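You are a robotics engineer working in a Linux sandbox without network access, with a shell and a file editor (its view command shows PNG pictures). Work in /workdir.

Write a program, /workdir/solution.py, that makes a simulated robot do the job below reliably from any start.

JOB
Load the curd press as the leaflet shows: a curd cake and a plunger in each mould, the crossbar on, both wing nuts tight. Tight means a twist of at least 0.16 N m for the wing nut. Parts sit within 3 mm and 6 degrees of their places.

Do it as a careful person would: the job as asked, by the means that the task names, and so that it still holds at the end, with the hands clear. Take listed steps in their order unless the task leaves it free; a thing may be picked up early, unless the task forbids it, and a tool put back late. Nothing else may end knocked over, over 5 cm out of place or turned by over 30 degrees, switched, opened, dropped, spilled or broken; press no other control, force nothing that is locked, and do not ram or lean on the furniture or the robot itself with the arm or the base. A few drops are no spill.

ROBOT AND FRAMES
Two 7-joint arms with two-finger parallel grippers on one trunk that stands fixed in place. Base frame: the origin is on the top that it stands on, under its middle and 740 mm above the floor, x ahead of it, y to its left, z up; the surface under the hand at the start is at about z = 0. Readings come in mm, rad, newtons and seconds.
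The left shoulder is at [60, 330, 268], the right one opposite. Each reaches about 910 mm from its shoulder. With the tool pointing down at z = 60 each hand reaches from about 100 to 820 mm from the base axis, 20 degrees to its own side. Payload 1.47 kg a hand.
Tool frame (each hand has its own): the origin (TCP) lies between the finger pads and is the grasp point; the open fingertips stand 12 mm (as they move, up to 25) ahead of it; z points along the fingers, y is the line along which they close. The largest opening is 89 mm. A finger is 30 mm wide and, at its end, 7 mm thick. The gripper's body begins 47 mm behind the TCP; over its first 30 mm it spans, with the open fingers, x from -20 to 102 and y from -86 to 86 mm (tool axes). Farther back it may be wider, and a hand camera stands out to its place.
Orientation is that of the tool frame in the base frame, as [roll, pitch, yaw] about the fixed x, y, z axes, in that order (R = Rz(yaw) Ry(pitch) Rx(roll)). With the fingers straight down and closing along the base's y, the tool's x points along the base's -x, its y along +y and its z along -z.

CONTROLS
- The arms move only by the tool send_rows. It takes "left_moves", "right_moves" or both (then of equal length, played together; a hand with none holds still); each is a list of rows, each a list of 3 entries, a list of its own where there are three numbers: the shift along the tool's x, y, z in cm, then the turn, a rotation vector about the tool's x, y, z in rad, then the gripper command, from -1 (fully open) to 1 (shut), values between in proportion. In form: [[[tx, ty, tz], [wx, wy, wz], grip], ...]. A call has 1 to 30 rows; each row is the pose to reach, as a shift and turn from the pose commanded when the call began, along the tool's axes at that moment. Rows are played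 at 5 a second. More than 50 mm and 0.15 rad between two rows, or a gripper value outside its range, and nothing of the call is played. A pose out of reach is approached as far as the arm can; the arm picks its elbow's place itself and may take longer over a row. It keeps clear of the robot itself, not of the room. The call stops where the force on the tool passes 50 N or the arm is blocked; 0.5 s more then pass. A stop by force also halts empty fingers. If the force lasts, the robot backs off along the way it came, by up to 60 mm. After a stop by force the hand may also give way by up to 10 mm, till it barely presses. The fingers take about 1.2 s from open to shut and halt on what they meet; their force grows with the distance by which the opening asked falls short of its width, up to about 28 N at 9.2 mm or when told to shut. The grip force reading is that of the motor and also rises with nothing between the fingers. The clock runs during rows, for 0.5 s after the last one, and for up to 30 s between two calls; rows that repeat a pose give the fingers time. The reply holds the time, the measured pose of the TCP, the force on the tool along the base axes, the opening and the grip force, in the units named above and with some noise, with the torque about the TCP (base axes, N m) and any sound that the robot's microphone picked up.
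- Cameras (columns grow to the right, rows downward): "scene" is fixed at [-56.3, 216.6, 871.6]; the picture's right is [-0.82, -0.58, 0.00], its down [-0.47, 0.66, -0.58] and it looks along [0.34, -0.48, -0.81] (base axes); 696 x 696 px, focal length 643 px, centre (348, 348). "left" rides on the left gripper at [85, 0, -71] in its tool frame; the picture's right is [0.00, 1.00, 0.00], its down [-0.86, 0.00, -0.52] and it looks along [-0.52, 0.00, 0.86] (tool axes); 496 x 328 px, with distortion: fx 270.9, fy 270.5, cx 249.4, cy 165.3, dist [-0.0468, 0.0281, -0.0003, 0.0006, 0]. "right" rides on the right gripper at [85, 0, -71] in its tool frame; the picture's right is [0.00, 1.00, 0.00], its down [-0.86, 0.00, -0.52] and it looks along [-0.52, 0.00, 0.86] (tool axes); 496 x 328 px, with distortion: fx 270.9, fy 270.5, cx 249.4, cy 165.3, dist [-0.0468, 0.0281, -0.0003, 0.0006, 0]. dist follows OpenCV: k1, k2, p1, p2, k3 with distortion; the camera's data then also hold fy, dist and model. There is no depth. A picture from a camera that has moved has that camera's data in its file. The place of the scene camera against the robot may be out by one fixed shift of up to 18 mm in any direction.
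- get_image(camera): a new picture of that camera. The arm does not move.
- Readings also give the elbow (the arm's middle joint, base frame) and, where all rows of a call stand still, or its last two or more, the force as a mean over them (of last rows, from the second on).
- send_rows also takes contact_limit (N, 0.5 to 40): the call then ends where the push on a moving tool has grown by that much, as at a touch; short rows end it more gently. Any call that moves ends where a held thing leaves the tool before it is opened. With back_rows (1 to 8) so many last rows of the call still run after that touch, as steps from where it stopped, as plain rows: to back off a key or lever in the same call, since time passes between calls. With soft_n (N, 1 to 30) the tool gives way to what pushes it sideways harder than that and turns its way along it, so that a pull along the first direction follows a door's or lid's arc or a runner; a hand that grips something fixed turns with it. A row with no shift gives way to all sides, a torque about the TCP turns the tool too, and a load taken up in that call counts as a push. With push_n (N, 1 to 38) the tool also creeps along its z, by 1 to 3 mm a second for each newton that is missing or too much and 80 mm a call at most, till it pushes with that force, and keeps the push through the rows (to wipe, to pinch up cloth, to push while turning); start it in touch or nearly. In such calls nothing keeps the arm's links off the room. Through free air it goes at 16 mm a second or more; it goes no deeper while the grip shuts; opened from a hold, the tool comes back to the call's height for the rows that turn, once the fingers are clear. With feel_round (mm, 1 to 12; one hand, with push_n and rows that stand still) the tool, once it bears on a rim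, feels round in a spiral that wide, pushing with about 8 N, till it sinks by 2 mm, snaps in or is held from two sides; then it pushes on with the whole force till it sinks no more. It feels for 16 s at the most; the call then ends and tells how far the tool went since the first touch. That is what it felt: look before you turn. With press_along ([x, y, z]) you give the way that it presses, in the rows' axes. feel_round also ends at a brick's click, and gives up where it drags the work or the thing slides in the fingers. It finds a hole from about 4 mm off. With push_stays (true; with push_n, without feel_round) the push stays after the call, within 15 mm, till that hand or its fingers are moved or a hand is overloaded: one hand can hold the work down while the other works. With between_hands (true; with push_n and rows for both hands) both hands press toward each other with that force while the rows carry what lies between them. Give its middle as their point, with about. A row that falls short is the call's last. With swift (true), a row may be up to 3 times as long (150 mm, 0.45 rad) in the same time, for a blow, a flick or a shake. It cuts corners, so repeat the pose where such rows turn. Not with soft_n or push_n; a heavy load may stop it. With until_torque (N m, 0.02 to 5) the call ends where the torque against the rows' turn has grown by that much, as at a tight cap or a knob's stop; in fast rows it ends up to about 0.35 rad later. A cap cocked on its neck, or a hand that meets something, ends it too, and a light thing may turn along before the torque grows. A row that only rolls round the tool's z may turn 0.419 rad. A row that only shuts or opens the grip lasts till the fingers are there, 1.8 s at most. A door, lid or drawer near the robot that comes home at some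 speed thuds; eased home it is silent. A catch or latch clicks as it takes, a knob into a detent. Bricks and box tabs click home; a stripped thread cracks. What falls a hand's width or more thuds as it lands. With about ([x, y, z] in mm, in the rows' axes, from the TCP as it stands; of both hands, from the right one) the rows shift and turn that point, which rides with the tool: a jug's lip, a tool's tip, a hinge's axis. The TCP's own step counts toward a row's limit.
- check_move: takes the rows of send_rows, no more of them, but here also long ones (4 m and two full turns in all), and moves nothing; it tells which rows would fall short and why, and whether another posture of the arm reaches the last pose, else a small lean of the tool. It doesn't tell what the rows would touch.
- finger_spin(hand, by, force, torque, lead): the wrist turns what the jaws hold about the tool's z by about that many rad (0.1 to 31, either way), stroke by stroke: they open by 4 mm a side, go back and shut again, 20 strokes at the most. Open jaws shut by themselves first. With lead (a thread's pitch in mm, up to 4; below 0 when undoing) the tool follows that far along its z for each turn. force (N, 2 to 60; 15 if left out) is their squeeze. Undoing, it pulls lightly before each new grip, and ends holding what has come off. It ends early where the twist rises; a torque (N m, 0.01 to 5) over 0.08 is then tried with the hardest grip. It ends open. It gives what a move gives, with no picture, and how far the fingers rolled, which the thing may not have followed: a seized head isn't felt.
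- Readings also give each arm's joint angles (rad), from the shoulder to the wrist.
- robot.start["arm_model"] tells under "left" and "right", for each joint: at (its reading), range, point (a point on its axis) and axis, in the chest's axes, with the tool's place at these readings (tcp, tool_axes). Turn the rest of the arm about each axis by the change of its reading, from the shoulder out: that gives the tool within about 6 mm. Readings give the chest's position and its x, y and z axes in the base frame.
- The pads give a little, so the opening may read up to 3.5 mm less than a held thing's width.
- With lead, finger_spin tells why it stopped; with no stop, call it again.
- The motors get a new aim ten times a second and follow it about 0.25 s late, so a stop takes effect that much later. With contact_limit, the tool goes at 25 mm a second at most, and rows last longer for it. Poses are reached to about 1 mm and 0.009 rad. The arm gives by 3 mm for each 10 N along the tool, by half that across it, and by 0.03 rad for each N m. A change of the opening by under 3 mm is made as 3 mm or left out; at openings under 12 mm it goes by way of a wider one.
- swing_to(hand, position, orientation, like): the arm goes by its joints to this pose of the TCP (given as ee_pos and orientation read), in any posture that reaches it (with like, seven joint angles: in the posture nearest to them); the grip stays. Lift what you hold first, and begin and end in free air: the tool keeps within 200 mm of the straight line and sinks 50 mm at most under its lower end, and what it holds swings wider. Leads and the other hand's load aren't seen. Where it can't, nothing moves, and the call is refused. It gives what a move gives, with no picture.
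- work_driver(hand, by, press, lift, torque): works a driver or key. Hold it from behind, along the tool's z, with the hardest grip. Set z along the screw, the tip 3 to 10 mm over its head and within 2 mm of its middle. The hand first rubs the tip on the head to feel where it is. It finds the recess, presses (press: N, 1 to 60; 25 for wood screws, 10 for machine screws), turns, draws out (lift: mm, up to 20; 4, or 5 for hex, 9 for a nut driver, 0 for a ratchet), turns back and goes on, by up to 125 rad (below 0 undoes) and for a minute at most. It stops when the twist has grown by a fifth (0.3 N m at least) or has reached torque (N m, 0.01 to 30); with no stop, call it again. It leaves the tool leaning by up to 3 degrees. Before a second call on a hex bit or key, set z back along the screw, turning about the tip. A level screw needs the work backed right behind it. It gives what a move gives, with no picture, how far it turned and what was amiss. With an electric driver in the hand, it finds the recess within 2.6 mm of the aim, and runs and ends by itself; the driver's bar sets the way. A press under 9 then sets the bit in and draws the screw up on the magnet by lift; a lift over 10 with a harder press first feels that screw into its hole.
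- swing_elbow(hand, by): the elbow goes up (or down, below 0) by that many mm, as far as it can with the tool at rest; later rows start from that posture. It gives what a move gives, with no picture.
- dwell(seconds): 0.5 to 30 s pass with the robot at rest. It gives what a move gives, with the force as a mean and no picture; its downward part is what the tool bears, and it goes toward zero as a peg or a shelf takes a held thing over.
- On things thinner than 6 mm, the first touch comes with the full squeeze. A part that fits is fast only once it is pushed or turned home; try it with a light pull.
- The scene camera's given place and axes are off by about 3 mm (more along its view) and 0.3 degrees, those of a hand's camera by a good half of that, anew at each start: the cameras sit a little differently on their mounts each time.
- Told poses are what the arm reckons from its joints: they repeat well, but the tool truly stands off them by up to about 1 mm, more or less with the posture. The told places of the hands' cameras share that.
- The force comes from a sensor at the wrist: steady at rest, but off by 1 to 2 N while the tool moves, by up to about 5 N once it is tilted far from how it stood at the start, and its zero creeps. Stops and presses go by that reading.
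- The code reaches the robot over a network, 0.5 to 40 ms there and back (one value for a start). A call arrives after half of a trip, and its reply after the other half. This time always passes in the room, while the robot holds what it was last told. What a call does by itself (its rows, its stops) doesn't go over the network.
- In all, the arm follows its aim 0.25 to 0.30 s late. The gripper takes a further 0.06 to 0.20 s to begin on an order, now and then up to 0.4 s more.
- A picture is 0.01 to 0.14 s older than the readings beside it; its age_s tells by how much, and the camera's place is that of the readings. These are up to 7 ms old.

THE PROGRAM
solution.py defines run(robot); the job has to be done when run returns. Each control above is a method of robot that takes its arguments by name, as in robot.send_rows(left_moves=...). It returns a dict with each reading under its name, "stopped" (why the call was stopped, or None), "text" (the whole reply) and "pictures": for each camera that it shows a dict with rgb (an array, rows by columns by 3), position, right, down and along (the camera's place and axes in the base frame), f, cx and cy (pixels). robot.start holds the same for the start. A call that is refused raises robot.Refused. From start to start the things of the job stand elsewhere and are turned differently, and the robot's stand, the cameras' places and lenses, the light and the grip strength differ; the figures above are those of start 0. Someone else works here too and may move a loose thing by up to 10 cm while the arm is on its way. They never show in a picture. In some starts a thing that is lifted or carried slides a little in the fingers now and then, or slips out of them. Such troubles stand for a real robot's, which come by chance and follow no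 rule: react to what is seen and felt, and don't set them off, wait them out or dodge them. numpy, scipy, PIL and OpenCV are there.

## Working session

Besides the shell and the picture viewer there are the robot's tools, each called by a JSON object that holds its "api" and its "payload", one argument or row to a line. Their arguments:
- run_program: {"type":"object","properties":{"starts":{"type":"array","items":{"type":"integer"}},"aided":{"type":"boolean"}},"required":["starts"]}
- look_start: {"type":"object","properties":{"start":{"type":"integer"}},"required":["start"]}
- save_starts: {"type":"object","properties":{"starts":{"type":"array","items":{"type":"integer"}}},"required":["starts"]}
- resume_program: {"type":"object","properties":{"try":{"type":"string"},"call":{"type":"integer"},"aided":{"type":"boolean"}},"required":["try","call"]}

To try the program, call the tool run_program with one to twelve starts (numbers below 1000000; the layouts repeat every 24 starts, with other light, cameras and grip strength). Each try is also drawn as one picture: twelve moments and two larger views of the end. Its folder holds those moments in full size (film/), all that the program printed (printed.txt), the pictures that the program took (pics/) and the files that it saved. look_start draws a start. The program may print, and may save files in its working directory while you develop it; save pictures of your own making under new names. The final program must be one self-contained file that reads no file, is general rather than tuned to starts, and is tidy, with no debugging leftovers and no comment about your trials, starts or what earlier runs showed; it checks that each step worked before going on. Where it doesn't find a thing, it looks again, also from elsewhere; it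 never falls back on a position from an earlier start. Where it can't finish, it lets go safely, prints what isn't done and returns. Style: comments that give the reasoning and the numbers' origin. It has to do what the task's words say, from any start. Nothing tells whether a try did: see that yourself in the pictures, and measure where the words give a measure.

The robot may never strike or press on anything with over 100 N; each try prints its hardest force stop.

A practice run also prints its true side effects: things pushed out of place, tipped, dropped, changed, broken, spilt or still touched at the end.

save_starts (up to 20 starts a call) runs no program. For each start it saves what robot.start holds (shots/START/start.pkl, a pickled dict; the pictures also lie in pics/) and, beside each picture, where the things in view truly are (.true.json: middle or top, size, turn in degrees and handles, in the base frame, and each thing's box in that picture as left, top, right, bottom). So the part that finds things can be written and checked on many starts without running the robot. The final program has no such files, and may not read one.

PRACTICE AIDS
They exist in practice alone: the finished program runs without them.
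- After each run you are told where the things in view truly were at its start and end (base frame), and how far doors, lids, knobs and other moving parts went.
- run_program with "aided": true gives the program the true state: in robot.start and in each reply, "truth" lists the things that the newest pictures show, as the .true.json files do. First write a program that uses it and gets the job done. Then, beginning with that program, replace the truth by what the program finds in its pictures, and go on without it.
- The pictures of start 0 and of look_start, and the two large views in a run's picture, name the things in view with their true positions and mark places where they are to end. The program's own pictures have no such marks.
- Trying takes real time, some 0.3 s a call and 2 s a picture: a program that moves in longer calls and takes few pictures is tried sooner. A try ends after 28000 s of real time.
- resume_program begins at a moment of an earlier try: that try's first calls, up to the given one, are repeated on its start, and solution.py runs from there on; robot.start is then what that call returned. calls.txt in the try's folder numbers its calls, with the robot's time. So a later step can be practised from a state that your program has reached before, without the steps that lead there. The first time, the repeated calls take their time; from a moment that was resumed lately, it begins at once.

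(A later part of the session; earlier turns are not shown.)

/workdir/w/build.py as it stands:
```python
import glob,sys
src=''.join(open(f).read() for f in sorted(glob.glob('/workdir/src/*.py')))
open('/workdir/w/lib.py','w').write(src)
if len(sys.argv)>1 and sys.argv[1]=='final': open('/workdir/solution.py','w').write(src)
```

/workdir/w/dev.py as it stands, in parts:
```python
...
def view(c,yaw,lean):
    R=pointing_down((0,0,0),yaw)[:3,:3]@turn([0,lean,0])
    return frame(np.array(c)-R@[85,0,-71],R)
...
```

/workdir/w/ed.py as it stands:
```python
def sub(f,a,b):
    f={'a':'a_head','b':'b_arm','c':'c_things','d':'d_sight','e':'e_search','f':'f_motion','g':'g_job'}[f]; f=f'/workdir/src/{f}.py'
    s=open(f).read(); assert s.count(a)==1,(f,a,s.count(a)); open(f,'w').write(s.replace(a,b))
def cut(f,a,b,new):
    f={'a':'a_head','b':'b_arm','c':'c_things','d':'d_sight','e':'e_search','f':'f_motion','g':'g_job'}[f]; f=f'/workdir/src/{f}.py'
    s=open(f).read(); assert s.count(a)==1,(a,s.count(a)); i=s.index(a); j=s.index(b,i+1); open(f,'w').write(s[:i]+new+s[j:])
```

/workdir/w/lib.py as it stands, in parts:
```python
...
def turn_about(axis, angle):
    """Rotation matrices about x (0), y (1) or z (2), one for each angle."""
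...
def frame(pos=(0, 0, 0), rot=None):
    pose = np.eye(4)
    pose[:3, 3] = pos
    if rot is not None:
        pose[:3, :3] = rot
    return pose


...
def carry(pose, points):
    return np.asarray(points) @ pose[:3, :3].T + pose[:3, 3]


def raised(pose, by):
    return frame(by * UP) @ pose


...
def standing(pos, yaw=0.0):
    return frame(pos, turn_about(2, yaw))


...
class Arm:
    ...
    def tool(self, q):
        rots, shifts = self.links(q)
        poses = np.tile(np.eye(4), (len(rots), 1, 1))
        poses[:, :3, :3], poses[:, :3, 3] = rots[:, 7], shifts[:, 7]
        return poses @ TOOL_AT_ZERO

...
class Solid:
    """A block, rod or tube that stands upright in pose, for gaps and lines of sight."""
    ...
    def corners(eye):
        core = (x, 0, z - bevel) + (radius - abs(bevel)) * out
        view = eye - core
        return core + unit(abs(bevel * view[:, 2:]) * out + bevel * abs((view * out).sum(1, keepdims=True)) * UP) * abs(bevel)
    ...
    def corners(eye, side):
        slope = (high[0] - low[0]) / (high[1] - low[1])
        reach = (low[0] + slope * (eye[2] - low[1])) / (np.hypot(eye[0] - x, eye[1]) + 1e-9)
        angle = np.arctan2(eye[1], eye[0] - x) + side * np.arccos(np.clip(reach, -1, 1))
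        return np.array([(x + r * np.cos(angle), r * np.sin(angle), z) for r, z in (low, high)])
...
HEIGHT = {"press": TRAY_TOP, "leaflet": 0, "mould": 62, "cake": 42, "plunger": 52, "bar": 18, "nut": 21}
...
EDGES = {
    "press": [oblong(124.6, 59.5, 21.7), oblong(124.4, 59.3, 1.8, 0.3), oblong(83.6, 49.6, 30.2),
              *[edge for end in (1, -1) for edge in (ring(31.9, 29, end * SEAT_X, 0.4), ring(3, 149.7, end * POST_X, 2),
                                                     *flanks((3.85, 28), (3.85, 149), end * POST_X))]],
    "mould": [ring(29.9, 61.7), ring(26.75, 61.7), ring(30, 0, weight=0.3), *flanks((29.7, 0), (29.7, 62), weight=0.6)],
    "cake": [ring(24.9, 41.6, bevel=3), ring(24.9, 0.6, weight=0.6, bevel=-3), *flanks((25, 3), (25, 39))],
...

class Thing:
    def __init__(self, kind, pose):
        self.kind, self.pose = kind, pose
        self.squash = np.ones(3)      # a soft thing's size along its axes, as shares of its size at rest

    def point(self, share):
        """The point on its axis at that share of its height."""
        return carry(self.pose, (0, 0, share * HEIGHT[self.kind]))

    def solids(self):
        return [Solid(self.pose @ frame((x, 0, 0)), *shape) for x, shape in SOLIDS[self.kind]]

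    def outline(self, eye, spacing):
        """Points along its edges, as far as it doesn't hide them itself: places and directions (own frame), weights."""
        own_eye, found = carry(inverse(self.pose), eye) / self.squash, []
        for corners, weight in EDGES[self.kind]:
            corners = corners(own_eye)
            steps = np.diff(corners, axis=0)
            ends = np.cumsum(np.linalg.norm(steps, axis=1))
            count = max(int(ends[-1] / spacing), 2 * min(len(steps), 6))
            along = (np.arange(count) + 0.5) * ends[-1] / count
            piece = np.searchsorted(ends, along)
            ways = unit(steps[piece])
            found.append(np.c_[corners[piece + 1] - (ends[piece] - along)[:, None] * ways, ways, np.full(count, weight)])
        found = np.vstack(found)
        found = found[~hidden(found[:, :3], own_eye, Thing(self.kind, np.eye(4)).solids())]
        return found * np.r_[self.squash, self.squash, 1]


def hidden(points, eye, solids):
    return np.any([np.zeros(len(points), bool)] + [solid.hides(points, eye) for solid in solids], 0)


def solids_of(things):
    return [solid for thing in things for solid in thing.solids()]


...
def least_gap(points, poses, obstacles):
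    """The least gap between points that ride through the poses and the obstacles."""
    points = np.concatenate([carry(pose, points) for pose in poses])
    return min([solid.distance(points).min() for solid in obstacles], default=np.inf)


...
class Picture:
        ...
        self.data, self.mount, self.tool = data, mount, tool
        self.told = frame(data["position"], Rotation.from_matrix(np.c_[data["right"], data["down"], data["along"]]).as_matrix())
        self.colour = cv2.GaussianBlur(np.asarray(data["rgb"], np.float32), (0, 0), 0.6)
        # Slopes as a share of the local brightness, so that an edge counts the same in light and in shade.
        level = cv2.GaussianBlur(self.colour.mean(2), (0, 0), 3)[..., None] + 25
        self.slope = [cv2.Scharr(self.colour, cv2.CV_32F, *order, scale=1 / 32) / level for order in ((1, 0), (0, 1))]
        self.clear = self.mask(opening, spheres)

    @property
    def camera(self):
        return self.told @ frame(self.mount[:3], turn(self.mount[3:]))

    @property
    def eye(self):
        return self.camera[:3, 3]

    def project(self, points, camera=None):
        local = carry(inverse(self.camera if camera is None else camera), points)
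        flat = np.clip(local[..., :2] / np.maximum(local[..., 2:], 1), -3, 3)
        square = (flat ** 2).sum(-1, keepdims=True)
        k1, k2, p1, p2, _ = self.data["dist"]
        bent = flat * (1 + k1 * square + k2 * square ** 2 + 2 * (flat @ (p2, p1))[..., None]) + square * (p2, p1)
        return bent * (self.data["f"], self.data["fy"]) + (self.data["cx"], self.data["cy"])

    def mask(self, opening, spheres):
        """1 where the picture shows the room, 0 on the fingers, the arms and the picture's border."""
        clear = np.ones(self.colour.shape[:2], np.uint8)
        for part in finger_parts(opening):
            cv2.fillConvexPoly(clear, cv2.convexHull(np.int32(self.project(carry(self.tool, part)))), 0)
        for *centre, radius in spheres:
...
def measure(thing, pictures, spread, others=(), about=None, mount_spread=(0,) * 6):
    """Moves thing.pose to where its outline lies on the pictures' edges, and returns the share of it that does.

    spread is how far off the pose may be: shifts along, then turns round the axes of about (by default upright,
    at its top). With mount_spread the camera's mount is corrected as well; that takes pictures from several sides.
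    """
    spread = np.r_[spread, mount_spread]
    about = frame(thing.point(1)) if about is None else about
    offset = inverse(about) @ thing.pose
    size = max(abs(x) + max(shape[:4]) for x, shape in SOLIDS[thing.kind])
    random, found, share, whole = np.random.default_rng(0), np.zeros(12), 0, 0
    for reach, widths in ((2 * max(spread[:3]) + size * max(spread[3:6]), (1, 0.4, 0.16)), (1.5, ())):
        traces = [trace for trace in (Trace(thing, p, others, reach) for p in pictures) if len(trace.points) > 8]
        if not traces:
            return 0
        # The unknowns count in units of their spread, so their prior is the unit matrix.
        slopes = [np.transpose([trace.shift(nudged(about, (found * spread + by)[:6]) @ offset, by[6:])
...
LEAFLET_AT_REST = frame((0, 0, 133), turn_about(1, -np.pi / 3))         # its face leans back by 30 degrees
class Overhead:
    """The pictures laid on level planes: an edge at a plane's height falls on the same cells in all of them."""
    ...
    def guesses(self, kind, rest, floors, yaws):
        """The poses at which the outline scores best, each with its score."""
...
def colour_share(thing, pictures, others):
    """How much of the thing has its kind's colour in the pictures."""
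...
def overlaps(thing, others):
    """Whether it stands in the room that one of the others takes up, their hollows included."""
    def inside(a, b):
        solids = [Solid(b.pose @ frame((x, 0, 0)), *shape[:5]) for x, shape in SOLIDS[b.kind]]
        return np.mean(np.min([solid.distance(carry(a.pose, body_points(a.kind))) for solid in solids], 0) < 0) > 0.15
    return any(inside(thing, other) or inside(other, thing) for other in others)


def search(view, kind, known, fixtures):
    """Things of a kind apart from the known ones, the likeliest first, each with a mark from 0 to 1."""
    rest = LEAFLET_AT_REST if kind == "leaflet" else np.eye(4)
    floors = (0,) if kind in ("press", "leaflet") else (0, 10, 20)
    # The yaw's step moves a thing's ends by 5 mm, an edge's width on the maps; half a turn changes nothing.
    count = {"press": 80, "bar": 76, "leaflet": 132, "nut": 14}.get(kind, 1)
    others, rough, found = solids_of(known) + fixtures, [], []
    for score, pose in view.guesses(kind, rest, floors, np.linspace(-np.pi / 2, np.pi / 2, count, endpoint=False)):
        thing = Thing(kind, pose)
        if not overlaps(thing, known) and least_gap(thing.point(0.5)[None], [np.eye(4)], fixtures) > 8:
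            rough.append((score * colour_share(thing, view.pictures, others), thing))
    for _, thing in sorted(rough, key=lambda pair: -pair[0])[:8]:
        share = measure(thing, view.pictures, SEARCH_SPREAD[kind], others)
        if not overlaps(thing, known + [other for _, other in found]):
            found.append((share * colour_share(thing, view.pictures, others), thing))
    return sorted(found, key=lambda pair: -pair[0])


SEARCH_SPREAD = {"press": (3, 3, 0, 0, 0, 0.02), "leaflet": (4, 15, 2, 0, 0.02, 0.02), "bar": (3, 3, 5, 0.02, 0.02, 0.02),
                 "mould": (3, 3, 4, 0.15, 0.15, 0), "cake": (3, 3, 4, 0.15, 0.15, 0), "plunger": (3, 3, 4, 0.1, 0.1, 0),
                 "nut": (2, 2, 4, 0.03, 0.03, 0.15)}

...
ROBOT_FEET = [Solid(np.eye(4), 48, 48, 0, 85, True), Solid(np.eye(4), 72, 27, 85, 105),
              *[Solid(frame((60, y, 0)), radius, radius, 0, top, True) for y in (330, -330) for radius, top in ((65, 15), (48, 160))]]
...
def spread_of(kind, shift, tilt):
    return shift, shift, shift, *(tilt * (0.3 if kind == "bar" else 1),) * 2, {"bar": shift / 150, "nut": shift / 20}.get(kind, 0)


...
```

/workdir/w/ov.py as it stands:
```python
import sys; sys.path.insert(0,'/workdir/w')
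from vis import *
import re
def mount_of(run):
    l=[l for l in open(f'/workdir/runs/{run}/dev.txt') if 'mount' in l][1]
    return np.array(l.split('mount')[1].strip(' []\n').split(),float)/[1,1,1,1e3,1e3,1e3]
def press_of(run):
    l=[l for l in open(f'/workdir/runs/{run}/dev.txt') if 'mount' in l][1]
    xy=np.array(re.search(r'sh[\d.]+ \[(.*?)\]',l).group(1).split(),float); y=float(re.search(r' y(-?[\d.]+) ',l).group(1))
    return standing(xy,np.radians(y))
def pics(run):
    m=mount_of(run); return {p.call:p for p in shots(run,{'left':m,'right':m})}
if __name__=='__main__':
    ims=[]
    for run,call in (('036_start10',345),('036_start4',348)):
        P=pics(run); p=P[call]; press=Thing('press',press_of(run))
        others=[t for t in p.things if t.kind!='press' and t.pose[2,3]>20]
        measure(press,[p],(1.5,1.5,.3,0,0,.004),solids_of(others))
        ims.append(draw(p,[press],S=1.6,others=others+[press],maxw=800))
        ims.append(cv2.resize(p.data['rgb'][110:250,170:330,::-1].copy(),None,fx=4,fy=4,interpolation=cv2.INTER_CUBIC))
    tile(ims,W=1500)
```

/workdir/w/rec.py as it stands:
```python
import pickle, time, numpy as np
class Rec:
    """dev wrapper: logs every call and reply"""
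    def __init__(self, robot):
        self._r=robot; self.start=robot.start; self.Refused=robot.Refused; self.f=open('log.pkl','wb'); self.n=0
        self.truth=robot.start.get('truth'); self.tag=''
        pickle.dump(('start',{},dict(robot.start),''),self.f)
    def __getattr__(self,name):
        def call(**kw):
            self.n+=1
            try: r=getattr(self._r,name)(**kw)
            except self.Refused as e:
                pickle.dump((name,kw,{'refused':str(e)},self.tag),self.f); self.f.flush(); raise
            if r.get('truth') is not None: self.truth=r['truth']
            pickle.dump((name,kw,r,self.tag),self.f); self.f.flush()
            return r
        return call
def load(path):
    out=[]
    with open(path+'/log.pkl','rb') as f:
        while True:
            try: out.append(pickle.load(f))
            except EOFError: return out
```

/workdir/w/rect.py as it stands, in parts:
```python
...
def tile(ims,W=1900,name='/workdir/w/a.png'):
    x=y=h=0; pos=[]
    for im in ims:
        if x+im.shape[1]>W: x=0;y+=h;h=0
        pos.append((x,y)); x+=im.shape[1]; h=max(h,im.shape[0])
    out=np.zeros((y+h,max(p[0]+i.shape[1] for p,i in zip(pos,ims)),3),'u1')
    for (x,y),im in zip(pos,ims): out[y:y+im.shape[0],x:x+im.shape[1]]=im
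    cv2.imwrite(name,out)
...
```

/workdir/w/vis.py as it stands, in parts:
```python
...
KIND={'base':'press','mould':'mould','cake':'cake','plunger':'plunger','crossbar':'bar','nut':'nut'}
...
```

View /workdir/w/a.png

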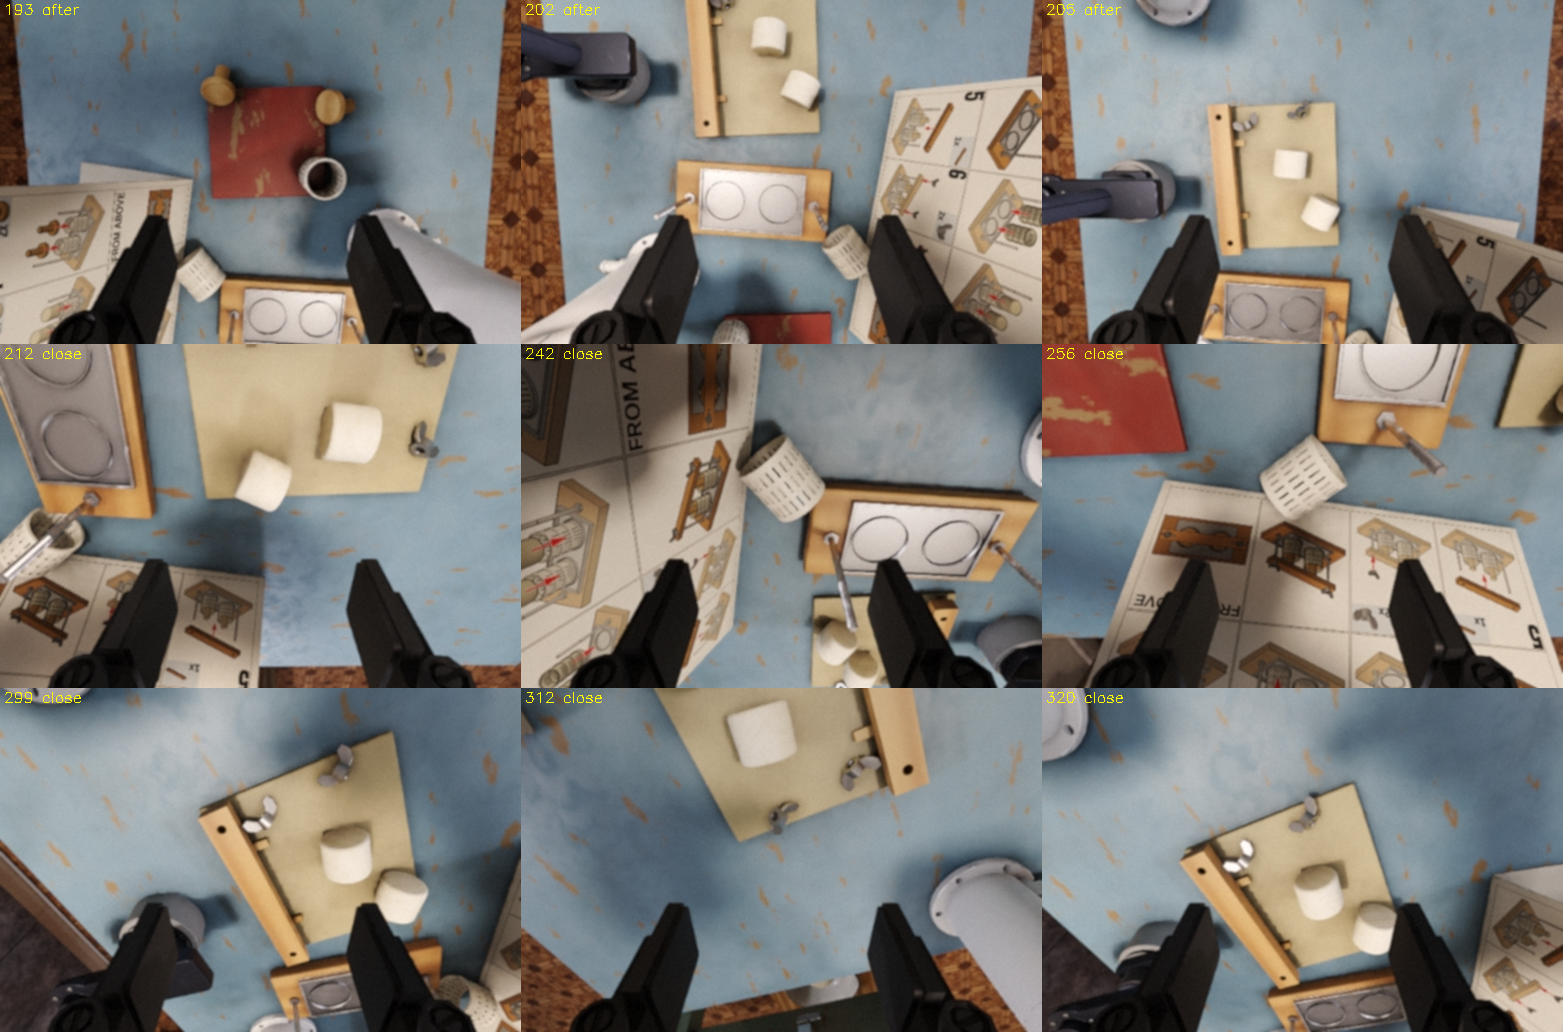

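```bash
cd /workdir && cp -r src src_041 && cd w && python3 - <<'E'
from ed import *
sub('c','''    def solids(self):
        return [Solid(self.pose''','''    @property
    def tilt(self):
        return np.arccos(np.clip(self.pose[2, 2], -1, 1))

    @property
    def fallen(self):
        """Whether it is tipped over further than a part that stands on a board's edge."""
        return self.kind in FALLEN_TILTS and self.tilt > 0.45

    def lowest(self):
        return min(carry(self.pose, corners(np.array([1, 0, -3000])))[:, 2].min() for corners, _ in EDGES[self.kind])

    def solids(self):
        return [Solid(self.pose''')
sub('c','''

class Thing:''','''# How far from upright a part that has fallen can come to rest, on the level or across a board's edge.
FALLEN_TILTS = {"mould": (0.65, 1.57), "cake": (0.65, 1.57), "plunger": (1.9, 2.13), "nut": (1.7, 2.15, 3.14)}


class Thing:''')
sub('c','''def hidden(''','''def tipped(kind, tilt):
    """The pose of a part that is tipped about its x, with its middle at the origin."""
    return frame(rot=turn_about(0, tilt)) @ frame((0, 0, -HEIGHT[kind] / 2))


def hidden(''')
sub('d','''    spread is how far off the pose may be: shifts along, then turns round the axes of about (by default upright,
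    at its top). With mount_spread the camera's mount is corrected as well; that takes pictures from several sides.
    """
    spread = np.r_[spread, mount_spread]
    about = frame(thing.point(1)) if about is None else about
''','''    spread is how far off the pose may be: shifts along, then turns round the axes of about (by default upright at its
    top, or its own if it has fallen). With mount_spread the camera's mount is corrected too, from several sides' pictures.
    """
    spread = np.r_[spread, mount_spread]
    if about is None:
        about = frame(thing.point(0.5), thing.pose[:3, :3]) if thing.fallen else frame(thing.point(1))
''')
cut('e','def search(','SEARCH_SPREAD = ','''def resting(kind, tilt):
    if kind == "leaflet":
        return LEAFLET_AT_REST
    return raised(tipped(kind, tilt), -Thing(kind, tipped(kind, tilt)).lowest()) if tilt else np.eye(4)


def search(view, kind, known, fixtures, fallen_too=False):
    """Things of a kind apart from the known ones, the likeliest first, each with a mark from 0 to 1."""
    floors = (0,) if kind in ("press", "leaflet") else (0, 10, 20)
    others, marked, found = solids_of(known) + fixtures, [], []
    for tilt in (0, *FALLEN_TILTS.get(kind, ()) * fallen_too):
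        # The yaw's step moves a thing's ends by 5 mm, an edge's width on the maps; half a turn changes nothing that stands.
        count = {"press": 80, "bar": 76, "leaflet": 132, "nut": 14}.get(kind, 1)
        yaws = np.linspace(-np.pi, np.pi, 32, endpoint=False) if tilt else np.linspace(-np.pi / 2, np.pi / 2, count, endpoint=False)
        rough = []
        for score, pose in view.guesses(kind, resting(kind, tilt), floors, yaws):
            thing = Thing(kind, pose)
            if not overlaps(thing, known) and least_gap(thing.point(0.5)[None], [np.eye(4)], fixtures) > 8:
                rough.append((score * colour_share(thing, view.pictures, others), thing))
        for _, thing in sorted(rough, key=lambda pair: -pair[0])[:8]:
            share = measure(thing, view.pictures, SEARCH_SPREAD["fallen" if tilt else kind], others)
            marked.append((share * colour_share(thing, view.pictures, others) - 0.05 * thing.fallen, thing))
    for mark, thing in sorted(marked, key=lambda pair: -pair[0]):
        if not overlaps(thing, known + [other for _, other in found]):
            found.append((mark, thing))
    return found


''')
sub('e','''"nut": (2, 2, 4, 0.03, 0.03, 0.15)}''','''"nut": (2, 2, 4, 0.03, 0.03, 0.15), "fallen": (3, 4, 3, 0.12, 0.12, 0)}''')
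E
cd ..; python3 w/build.py; cat > w/fs.py <<'E'
from ov import *
import time
def truths(P):
    T={}
    for p in P:
        for t in p.truth:
            k=KIND.get(t['name'].split()[-1])
            if k and not any(k==a and np.linalg.norm(np.subtract(t['centre'],c))<10 for a,c in T): T[(k,tuple(t['centre']))]=t
    return T
def scene(run):
    P=pics(run); A=[p for p in P.values() if p.tag=='after']; return P,A,truths(A)
if __name__=='__main__':
  for s in sys.argv[1:]:
    run='041_start'+s; P,A,T=scene(run); view=Overhead(A); known=[Thing('press',press_of(run))]; t0=time.time()
    known+=[search(view,'leaflet',known,ROBOT_FEET)[0][1]]; known+=[search(view,'bar',known,ROBOT_FEET)[0][1]]
    for kind in ('mould','plunger','cake','nut'):
        F=search(view,kind,known,ROBOT_FEET,True); out=[]
        for m,th in F[:4]:
            (k,c),t=min(T.items(),key=lambda kv:np.linalg.norm(th.point(.5)-kv[0][1])); d=np.linalg.norm(th.point(.5)-c)
            out.append(f"{m:.2f} t{np.degrees(th.tilt):.0f}"+(f"/{t['tilt']} d{d:.0f}" if k==kind and d<20 else f" ({k if d<30 else 'X'})"))
        print(s,kind,[t['tilt'] for (k,c),t in T.items() if k==kind],' | '.join(out),flush=True)
        known+=[th for m,th in F[:2] if m>.33]
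    print(round(time.time()-t0),'s')
E
cd w; (python3 fs.py 0 3 5 9 > o1.txt 2>&1 &); python3 fs.py 12 16 18 19 > o2.txt 2>&1; sleep 20; cat o1.txt o2.txt
```

```text
Traceback (most recent call last):
  File "/workdir/w/fs.py", line 14, in <module>
    run='041_start'+s; P,A,T=scene(run); view=Overhead(A); known=[Thing('press',press_of(run))]; t0=time.time()
                             ~~~~~^^^^^
  File "/workdir/w/fs.py", line 11, in scene
    P=pics(run); A=[p for p in P.values() if p.tag=='after']; return P,A,truths(A)
  File "/workdir/w/ov.py", line 12, in pics
    m=mount_of(run); return {p.call:p for p in shots(run,{'left':m,'right':m})}
                                               ~~~~~^^^^^^^^^^^^^^^^^^^^^^^^^^
  File "/workdir/w/vis.py", line 21, in shots
    th=Thing(k,standing(t['centre'][:2]+[t['centre'][2]-HEIGHT.get(k,150)/2 if t['tilt'] else t['foot_top_z'][0]],np.radians(t['yaw']))); th.tilt=t['tilt']; p.things.append(th)
                                                                                                                                          ^^^^^^^
AttributeError: property 'tilt' of 'Thing' object has no setter
Traceback (most recent call last):
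  File "/workdir/w/fs.py", line 14, in <module>
    run='041_start'+s; P,A,T=scene(run); view=Overhead(A); known=[Thing('press',press_of(run))]; t0=time.time()
                             ~~~~~^^^^^
  File "/workdir/w/fs.py", line 11, in scene
    P=pics(run); A=[p for p in P.values() if p.tag=='after']; return P,A,truths(A)
  File "/workdir/w/ov.py", line 12, in pics
    m=mount_of(run); return {p.call:p for p in shots(run,{'left':m,'right':m})}
                                               ~~~~~^^^^^^^^^^^^^^^^^^^^^^^^^^
  File "/workdir/w/vis.py", line 21, in shots
    th=Thing(k,standing(t['centre'][:2]+[t['centre'][2]-HEIGHT.get(k,150)/2 if t['tilt'] else t['foot_top_z'][0]],np.radians(t['yaw']))); th.tilt=t['tilt']; p.things.append(th)
                                                                                                                                          ^^^^^^^
AttributeError: property 'tilt' of 'Thing' object has no setter
```

```bash
cd /workdir/w && sed -i "s/th.tilt=t\['tilt'\]/th.ttilt=t['tilt']/" vis.py && (python3 fs.py 0 3 5 9 > o1.txt 2>&1 & python3 fs.py 12 16 18 19 > o2.txt 2>&1; wait); cat o1.txt o2.txt
```

```text
0 mould [99, 0] 0.75 t1/0 d2 | 0.67 t81/99 d1 | 0.34 t86 (X) | 0.31 t10 (cake)
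0 plunger [109, 121] 0.76 t109/109 d2 | 0.63 t121/121 d3 | 0.37 t102 (nut) | 0.36 t101 (X)
0 cake [90, 0] 0.73 t1/0 d2 | 0.60 t90/90 d2 | 0.27 t92 (X) | 0.14 t23 (X)
0 nut [97, 0] 0.56 t1/0 d2 | 0.37 t97/97 d15 | 0.36 t1/97 d8 | 0.22 t172 (X)
16 s
3 mould [90, 0] 0.86 t0/0 d1 | 0.55 t91/90 d1 | 0.28 t10 (cake) | 0.22 t94 (cake)
3 plunger [109, 123] 0.70 t123/123 d1 | 0.69 t110/109 d1 | 0.24 t101 (X) | 0.22 t100 (X)
3 cake [0, 90] 0.87 t1/0 d2 | 0.64 t92/90 d4 | 0.17 t90 (X) | 0.15 t101 (X)
3 nut [97, 0] 0.68 t1/0 d3 | 0.35 t97/97 d6 | 0.24 t0/97 d14 | 0.24 t170 (X)
16 s
5 mould [90, 0] 0.71 t0/0 d2 | 0.65 t91/90 d2 | 0.26 t14 (cake) | 0.25 t83 (X)
5 plunger [109, 0] 0.66 t112/109 d3 | 0.65 t1/0 d2 | 0.25 t107/0 d15 | 0.22 t121 (X)
5 cake [0, 0] 0.81 t1/0 d2 | 0.62 t2/0 d3 | 0.18 t93 (X) | 0.18 t22 (X)
5 nut [0, 97] 0.57 t1/0 d2 | 0.36 t96/97 d7 | 0.35 t123 (X) | 0.27 t116 (X)
16 s
9 mould [17, 142] 0.63 t19/17 d1 | 0.59 t38/142 d1 | 0.26 t83 (X) | 0.24 t24 (cake)
9 plunger [0, 0] 0.73 t2/0 d1 | 0.72 t1/0 d1 | 0.27 t101 (plunger) | 0.21 t110 (X)
9 cake [0, 90] 0.74 t3/0 d2 | 0.68 t90/90 d1 | 0.28 t84 (X) | 0.18 t94 (X)
9 nut [0, 180] 0.63 t0/0 d1 | 0.52 t0/180 d9 | 0.33 t178/0 d2 | 0.18 t0 (X)
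15 s
12 mould [101, 0] 0.70 t1/0 d1 | 0.63 t80/101 d1 | 0.32 t11 (cake) | 0.16 t87 (X)
12 plunger [0, 109] 0.68 t1/0 d2 | 0.65 t110/109 d7 | 0.38 t102 (plunger) | 0.35 t103 (nut)
12 cake [0, 0] 0.75 t2/0 d2 | 0.75 t1/0 d2 | 0.25 t91 (X) | 0.24 t91 (X)
12 nut [122, 0] 0.53 t121/122 d3 | 0.48 t1/0 d9 | 0.34 t171/0 d12 | 0.23 t177/122 d17
17 s
16 mould [0, 0] 0.71 t0/0 d2 | 0.65 t1/0 d2 | 0.32 t90 (X) | 0.30 t11 (cake)
16 plunger [109, 0] 0.67 t110/109 d2 | 0.63 t1/0 d2 | 0.20 t109 (X) | 0.18 t116 (X)
16 cake [90, 90] 0.67 t90/90 d2 | 0.65 t91/90 d3 | 0.33 t14 (X) | 0.13 t100 (X)
16 nut [0, 0] 0.56 t0/0 d13 | 0.52 t0/0 d2 | 0.39 t93 (X) | 0.33 t176/0 d11
16 s
18 mould [0, 90] 0.84 t0/0 d4 | 0.67 t90/90 d5 | 0.39 t36 (X) | 0.34 t38 (X)
18 plunger [0, 109] 0.82 t1/0 d4 | 0.70 t110/109 d4 | 0.36 t103 (X) | 0.35 t101 (nut)
18 cake [90, 0] 0.79 t0/0 d2 | 0.59 t90/90 d2 | 0.28 t41 (X) | 0.20 t90 (X)
18 nut [122, 0] 0.58 t0/0 d3 | 0.49 t0 (X) | 0.26 t177 (X) | 0.26 t0 (X)
16 s
19 mould [0, 90] 0.56 t90/90 d2 | 0.52 t2/0 d9 | 0.39 t92 (cake) | 0.26 t11 (cake)
19 plunger [123, 123] 0.65 t124/123 d4 | 0.24 t2/123 d9 | 0.21 t110 (X) | 0.17 t122 (X)
19 cake [90, 90] 0.61 t89/90 d3 | 0.47 t89/90 d2 | 0.21 t86 (X) | 0.19 t17 (X)
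19 nut [97, 124] 0.35 t98 (X) | 0.31 t87/97 d11 | 0.25 t0 (X) | 0.23 t95/124 d13
15 s
```

```bash
cd /workdir/w && cat > fc.py <<'E'
from fs import *
for s in sys.argv[2:]:
    run='041_start'+s; P,A,T=scene(run); C=[p for p in P.values() if p.tag=='close']; known=[Thing('press',press_of(run))]
    for (k,c),t in T.items():
        if k not in sys.argv[1].split(','): continue
        c=np.array(c); Q=[p for p in C if np.hypot(*(p.tool@frame((-30,0,0)))[:2,3]-c[:2])<6]
        if not Q: continue
        rng=np.random.default_rng(0); m=c+rng.normal(0,[3,3,4]); res={}; t0=time.time()
        for tilt in (0,)+FALLEN_TILTS[k]:
            fits=[]
            for yaw in (YAWS if tilt else YAWS[:6] if k=='nut' else [0]):
                th=Thing(k,standing(m,yaw)@tipped(k,tilt)); sp=spread_of(k,4,0.15)
                sh=measure(th,Q,sp,solids_of(known)); fits.append((sh,th))
            sh,th=max(fits,key=lambda f:f[0]); res[tilt]=f"{sh:.2f} t{np.degrees(th.tilt):.0f} d{np.linalg.norm(th.point(.5)-c):.1f} low{th.lowest():.0f} h{np.degrees(np.arcsin(th.pose[2,0])):.0f} c{colour_share(th,Q,[]):.1f}"
        print(s,k,t['tilt'],len(Q),' | '.join(res.values()),round(time.time()-t0),flush=True)
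E
(python3 fc.py nut 0 3 5 9 > o1.txt 2>&1 & python3 fc.py nut 12 18 19 > o2.txt 2>&1; wait); cat o1.txt o2.txt;  (python3 fc.py mould,cake,plunger 0 3 9 > o1.txt 2>&1 & python3 fc.py mould,cake,plunger 12 19 > o2.txt 2>&1; wait); cat o1.txt o2.txt
```

```text
0 nut 97 4 0.29 t11 d4.5 low8 h-7 c0.9 | 0.44 t99 d1.9 low10 h13 c1.0 | 0.43 t104 d2.1 low11 h12 c1.0 | 0.21 t165 d3.5 low5 h-15 c0.9 1
3 nut 97 4 0.30 t6 d3.3 low9 h-3 c1.0 | 0.53 t98 d1.5 low11 h13 c1.0 | 0.55 t104 d1.8 low11 h14 c1.0 | 0.24 t159 d10.0 low1 h20 c0.9 1
5 nut 97 4 0.31 t1 d3.9 low11 h1 c0.9 | 0.52 t99 d1.2 low10 h-13 c1.0 | 0.47 t105 d1.5 low11 h-13 c1.0 | 0.27 t166 d6.7 low0 h-6 c0.9 1
9 nut 180 4 0.40 t4 d8.2 low18 h-4 c0.9 | 0.27 t107 d6.7 low15 h-7 c0.9 | 0.33 t135 d7.1 low16 h-5 c0.9 | 0.58 t180 d1.5 low9 h0 c0.9 1
12 nut 122 4 0.30 t15 d2.0 low5 h9 c0.8 | 0.47 t115 d2.6 low8 h1 c0.8 | 0.57 t120 d1.9 low9 h-0 c0.8 | 0.35 t174 d8.8 low-2 h3 c0.7 1
18 nut 122 4 0.23 t12 d8.3 low4 h-12 c0.7 | 0.27 t99 d13.0 low18 h5 c0.8 | 0.32 t108 d9.2 low-0 h4 c0.7 | 0.21 t171 d2.9 low6 h-3 c0.8 1
19 nut 97 4 0.24 t11 d4.8 low5 h-8 c0.9 | 0.44 t102 d3.4 low7 h12 c1.0 | 0.43 t106 d3.0 low7 h12 c1.0 | 0.21 t178 d4.7 low4 h1 c1.0 1
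19 nut 124 4 0.17 t16 d2.9 low3 h-7 c1.0 | 0.31 t97 d3.1 low6 h-11 c1.0 | 0.34 t113 d3.9 low6 h1 c1.0 | 0.23 t174 d9.5 low-2 h-2 c1.0 1
0 mould 99 4 0.20 t13 d14.9 low1 h7 c0.8 | 0.26 t53 d14.5 low1 h4 c0.8 | 0.72 t81 d0.7 low-1 h0 c1.0 2
0 cake 90 4 0.29 t11 d4.3 low9 h-8 c0.9 | 0.31 t30 d1.6 low7 h-0 c0.9 | 0.68 t89 d2.2 low10 h0 c0.9 1
0 plunger 109 4 0.16 t16 d3.3 low-4 h14 c1.0 | 0.71 t109 d1.2 low10 h-0 c1.0 | 0.71 t109 d1.2 low10 h-0 c1.0 1
0 plunger 121 4 0.17 t15 d4.0 low-6 h-13 c0.9 | 0.62 t121 d2.2 low1 h4 c0.9 | 0.68 t121 d2.1 low1 h5 c0.9 1
3 mould 90 4 0.19 t5 d5.3 low1 h-4 c0.8 | 0.23 t44 d10.8 low-9 h-4 c0.7 | 0.78 t90 d0.4 low-0 h-0 c0.9 2
3 plunger 109 4 0.19 t9 d7.9 low-3 h9 c0.8 | 0.76 t110 d0.9 low0 h1 c1.0 | 0.78 t110 d0.9 low0 h1 c1.0 1
3 cake 90 4 0.26 t4 d4.7 low11 h0 c1.0 | 0.27 t26 d3.5 low10 h-2 c1.0 | 0.79 t90 d1.3 low9 h0 c1.0 1
3 plunger 123 4 0.18 t14 d13.0 low4 h7 c0.9 | 0.72 t123 d0.7 low-0 h-5 c1.0 | 0.78 t123 d0.7 low-0 h-6 c1.0 1
9 mould 142 4 0.25 t5 d13.7 low-2 h4 c1.0 | 0.76 t38 d0.8 low-1 h-2 c1.0 | 0.28 t90 d3.6 low12 h-0 c0.9 1
9 cake 90 4 0.20 t12 d3.1 low11 h6 c1.0 | 0.24 t35 d6.6 low10 h2 c0.9 | 0.67 t89 d1.6 low8 h0 c1.0 1
12 mould 101 4 0.21 t3 d4.7 low10 h-2 c0.9 | 0.26 t51 d6.2 low2 h-9 c0.9 | 0.66 t79 d0.6 low3 h0 c1.0 3
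12 plunger 109 4 0.19 t9 d9.2 low-8 h9 c0.9 | 0.75 t110 d0.8 low10 h-1 c1.0 | 0.75 t110 d0.8 low10 h-2 c1.0 1
19 cake 90 4 0.22 t15 d6.5 low7 h8 c1.0 | 0.24 t36 d5.5 low4 h1 c0.9 | 0.54 t95 d2.0 low7 h0 c1.0 1
19 plunger 123 4 0.17 t8 d11.7 low-0 h-0 c0.9 | 0.52 t124 d3.3 low-3 h3 c1.0 | 0.58 t124 d3.3 low-3 h-10 c1.0 1
19 mould 90 4 0.14 t13 d7.4 low-5 h5 c0.9 | 0.20 t43 d7.4 low-7 h2 c0.9 | 0.54 t90 d3.7 low-3 h-0 c1.0 2
19 cake 90 4 0.24 t7 d5.0 low10 h0 c0.9 | 0.22 t34 d7.4 low13 h-6 c0.9 | 0.50 t94 d1.9 low7 h-0 c1.0 1
19 plunger 123 4 0.18 t1 d12.0 low4 h0 c0.9 | 0.51 t124 d3.0 low-3 h-2 c1.0 | 0.56 t124 d3.0 low-3 h-3 c1.0 1
```

```bash
cd /workdir/w && cat > t2.py <<'E'
from fs import *
ims=[]
for s,tt in (('18',122),('19',124),('3',97),('9',180)):
    run='041_start'+s; P,A,T=scene(run); C=[p for p in P.values() if p.tag=='close']
    for (k,c),t in T.items():
        if k!='nut' or t['tilt']!=tt: continue
        c=np.array(c); Q=[p for p in C if np.hypot(*(p.tool@frame((-30,0,0)))[:2,3]-c[:2])<6]
        print(s,t,[p.side for p in Q],mount_of(run)*[1,1,1,1e3,1e3,1e3],[ [x['centre'] for x in p.truth if 'nut' in x['name']] for p in Q[:1]])
        for p in Q:
            u,v=p.project(c).astype(int); im=cv2.resize(p.data['rgb'][v-30:v+30,u-30:u+30,::-1].copy(),None,fx=6,fy=6,interpolation=cv2.INTER_CUBIC); ims.append(im)
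tile(ims,W=1450)
E
python3 t2.py; grep mount ../runs/041_start19/dev.txt ../runs/041_start18/dev.txt | cut -c1-230
```

```text
18 {'name': 'wing nut', 'centre': [258.0, 57.0, 17.0], 'size': [42.0, 19.0, 21.0], 'yaw': 150.0, 'tilt': 122, 'foot_top_z': [4.0, 31.0]} ['right', 'right', 'right', 'right'] [-0.6 -1.2  0.4 -2.5  0.7  0.8] [[[258.0, 57.0, 17.0], [198.0, 20.0, 21.0]]]
19 {'name': 'wing nut', 'centre': [262.0, 128.0, 17.0], 'size': [42.0, 19.0, 21.0], 'yaw': 40.0, 'tilt': 124, 'foot_top_z': [3.0, 31.0]} ['right', 'right', 'right', 'right'] [ 0.8  0.  -2.2  0.7 -0.1 -1.6] [[[178.0, 108.0, 18.0], [262.0, 128.0, 17.0]]]
3 {'name': 'wing nut', 'centre': [234.0, 519.0, 18.0], 'size': [42.0, 19.0, 21.0], 'yaw': -9.0, 'tilt': 97, 'foot_top_z': [3.0, 33.0]} ['left', 'left', 'left', 'left'] [ 1.5 -1.5 -5.3 -4.4  2.3  0.3] [[[234.0, 519.0, 18.0], [222.0, 378.0, 21.0]]]
9 {'name': 'wing nut', 'centre': [194.0, -26.0, 21.0], 'size': [42.0, 19.0, 21.0], 'yaw': 13.0, 'tilt': 180, 'foot_top_z': [10.0, 31.0]} ['right', 'right', 'right', 'right'] [-3.3  0.7  2.2 -1.6  4.3  4.4] [[[219.0, 92.0, 21.0], [194.0, -26.0, 21.0]]]
../runs/041_start19/dev.txt:[38 57s r74] calibrate press n2 sh0.81 [218.2 -208.5  0. ] d[-0.5 2.8 0. ] t0.0 y-4.2 | err[-0.8 0.5 0. ] t0 y176.0 mount [0.7 0.1 -2.1 0.8 0.1 -1.5]
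../runs/041_start19/dev.txt:[38 57s r74] calibrate press n2 sh0.81 [218.2 -208.4  0. ] d[0. 0. 0.] t0.0 y-4.2 | err[-0.8 0.6 0. ] t0 y176.0 mount [0.8 0. -2.2 0.7 -0.1 -1.6]
../runs/041_start19/dev.txt:[94 139s r160] calibrate press n4 sh0.69 [218.4 -209.9  0. ] d[0.2 -1.4 0. ] t0.0 y-4.1 | err[-0.6 -0.9 0. ] t0 y176.0 mount [0.2 -0.9 3.4 -4.8 0.9 1. ]
../runs/041_start19/dev.txt:[94 139s r160] calibrate press n4 sh0.69 [218.4 -209.9  0. ] d[-0. 0. 0.] t0.0 y-4.1 | err[-0.6 -0.9 0. ] t0 y176.0 mount [0.2 -1.  3.4 -5.2 0.9 1.3]
../runs/041_start18/dev.txt:[38 56s r75] calibrate press n2 sh0.76 [239.2 -206.1  0. ] d[-2.1 0.9 0. ] t0.0 y0.5 | err[-0.8 -0.1 0. ] t0 y1.0 mount [-0.6 -1.1 0.4 -2.2 0.6 0.6]
../runs/041_start18/dev.txt:[38 56s r75] calibrate press n2 sh0.76 [239.2 -206.1  0. ] d[-0. 0. 0.] t0.0 y0.5 | err[-0.8 -0.1 0. ] t0 y1.0 mount [-0.6 -1.2 0.4 -2.5 0.7 0.8]
../runs/041_start18/dev.txt:[94 144s r166] calibrate press n4 sh0.81 [239.2 -204.2  0. ] d[0. 1.9 0. ] t0.0 y0.5 | err[-0.8 1.8 0. ] t0 y1.0 mount [1.7 1.9 -1.1 -1.1 -0.2 -0.4]
../runs/041_start18/dev.txt:[94 144s r166] calibrate press n4 sh0.82 [239.2 -204.2  -0. ] d[-0. 0. -0.] t0.0 y0.5 | err[-0.8 1.8 0. ] t0 y1.0 mount [1.8 1.9 -1.1 -1.1 -0.7 -0.1]
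```

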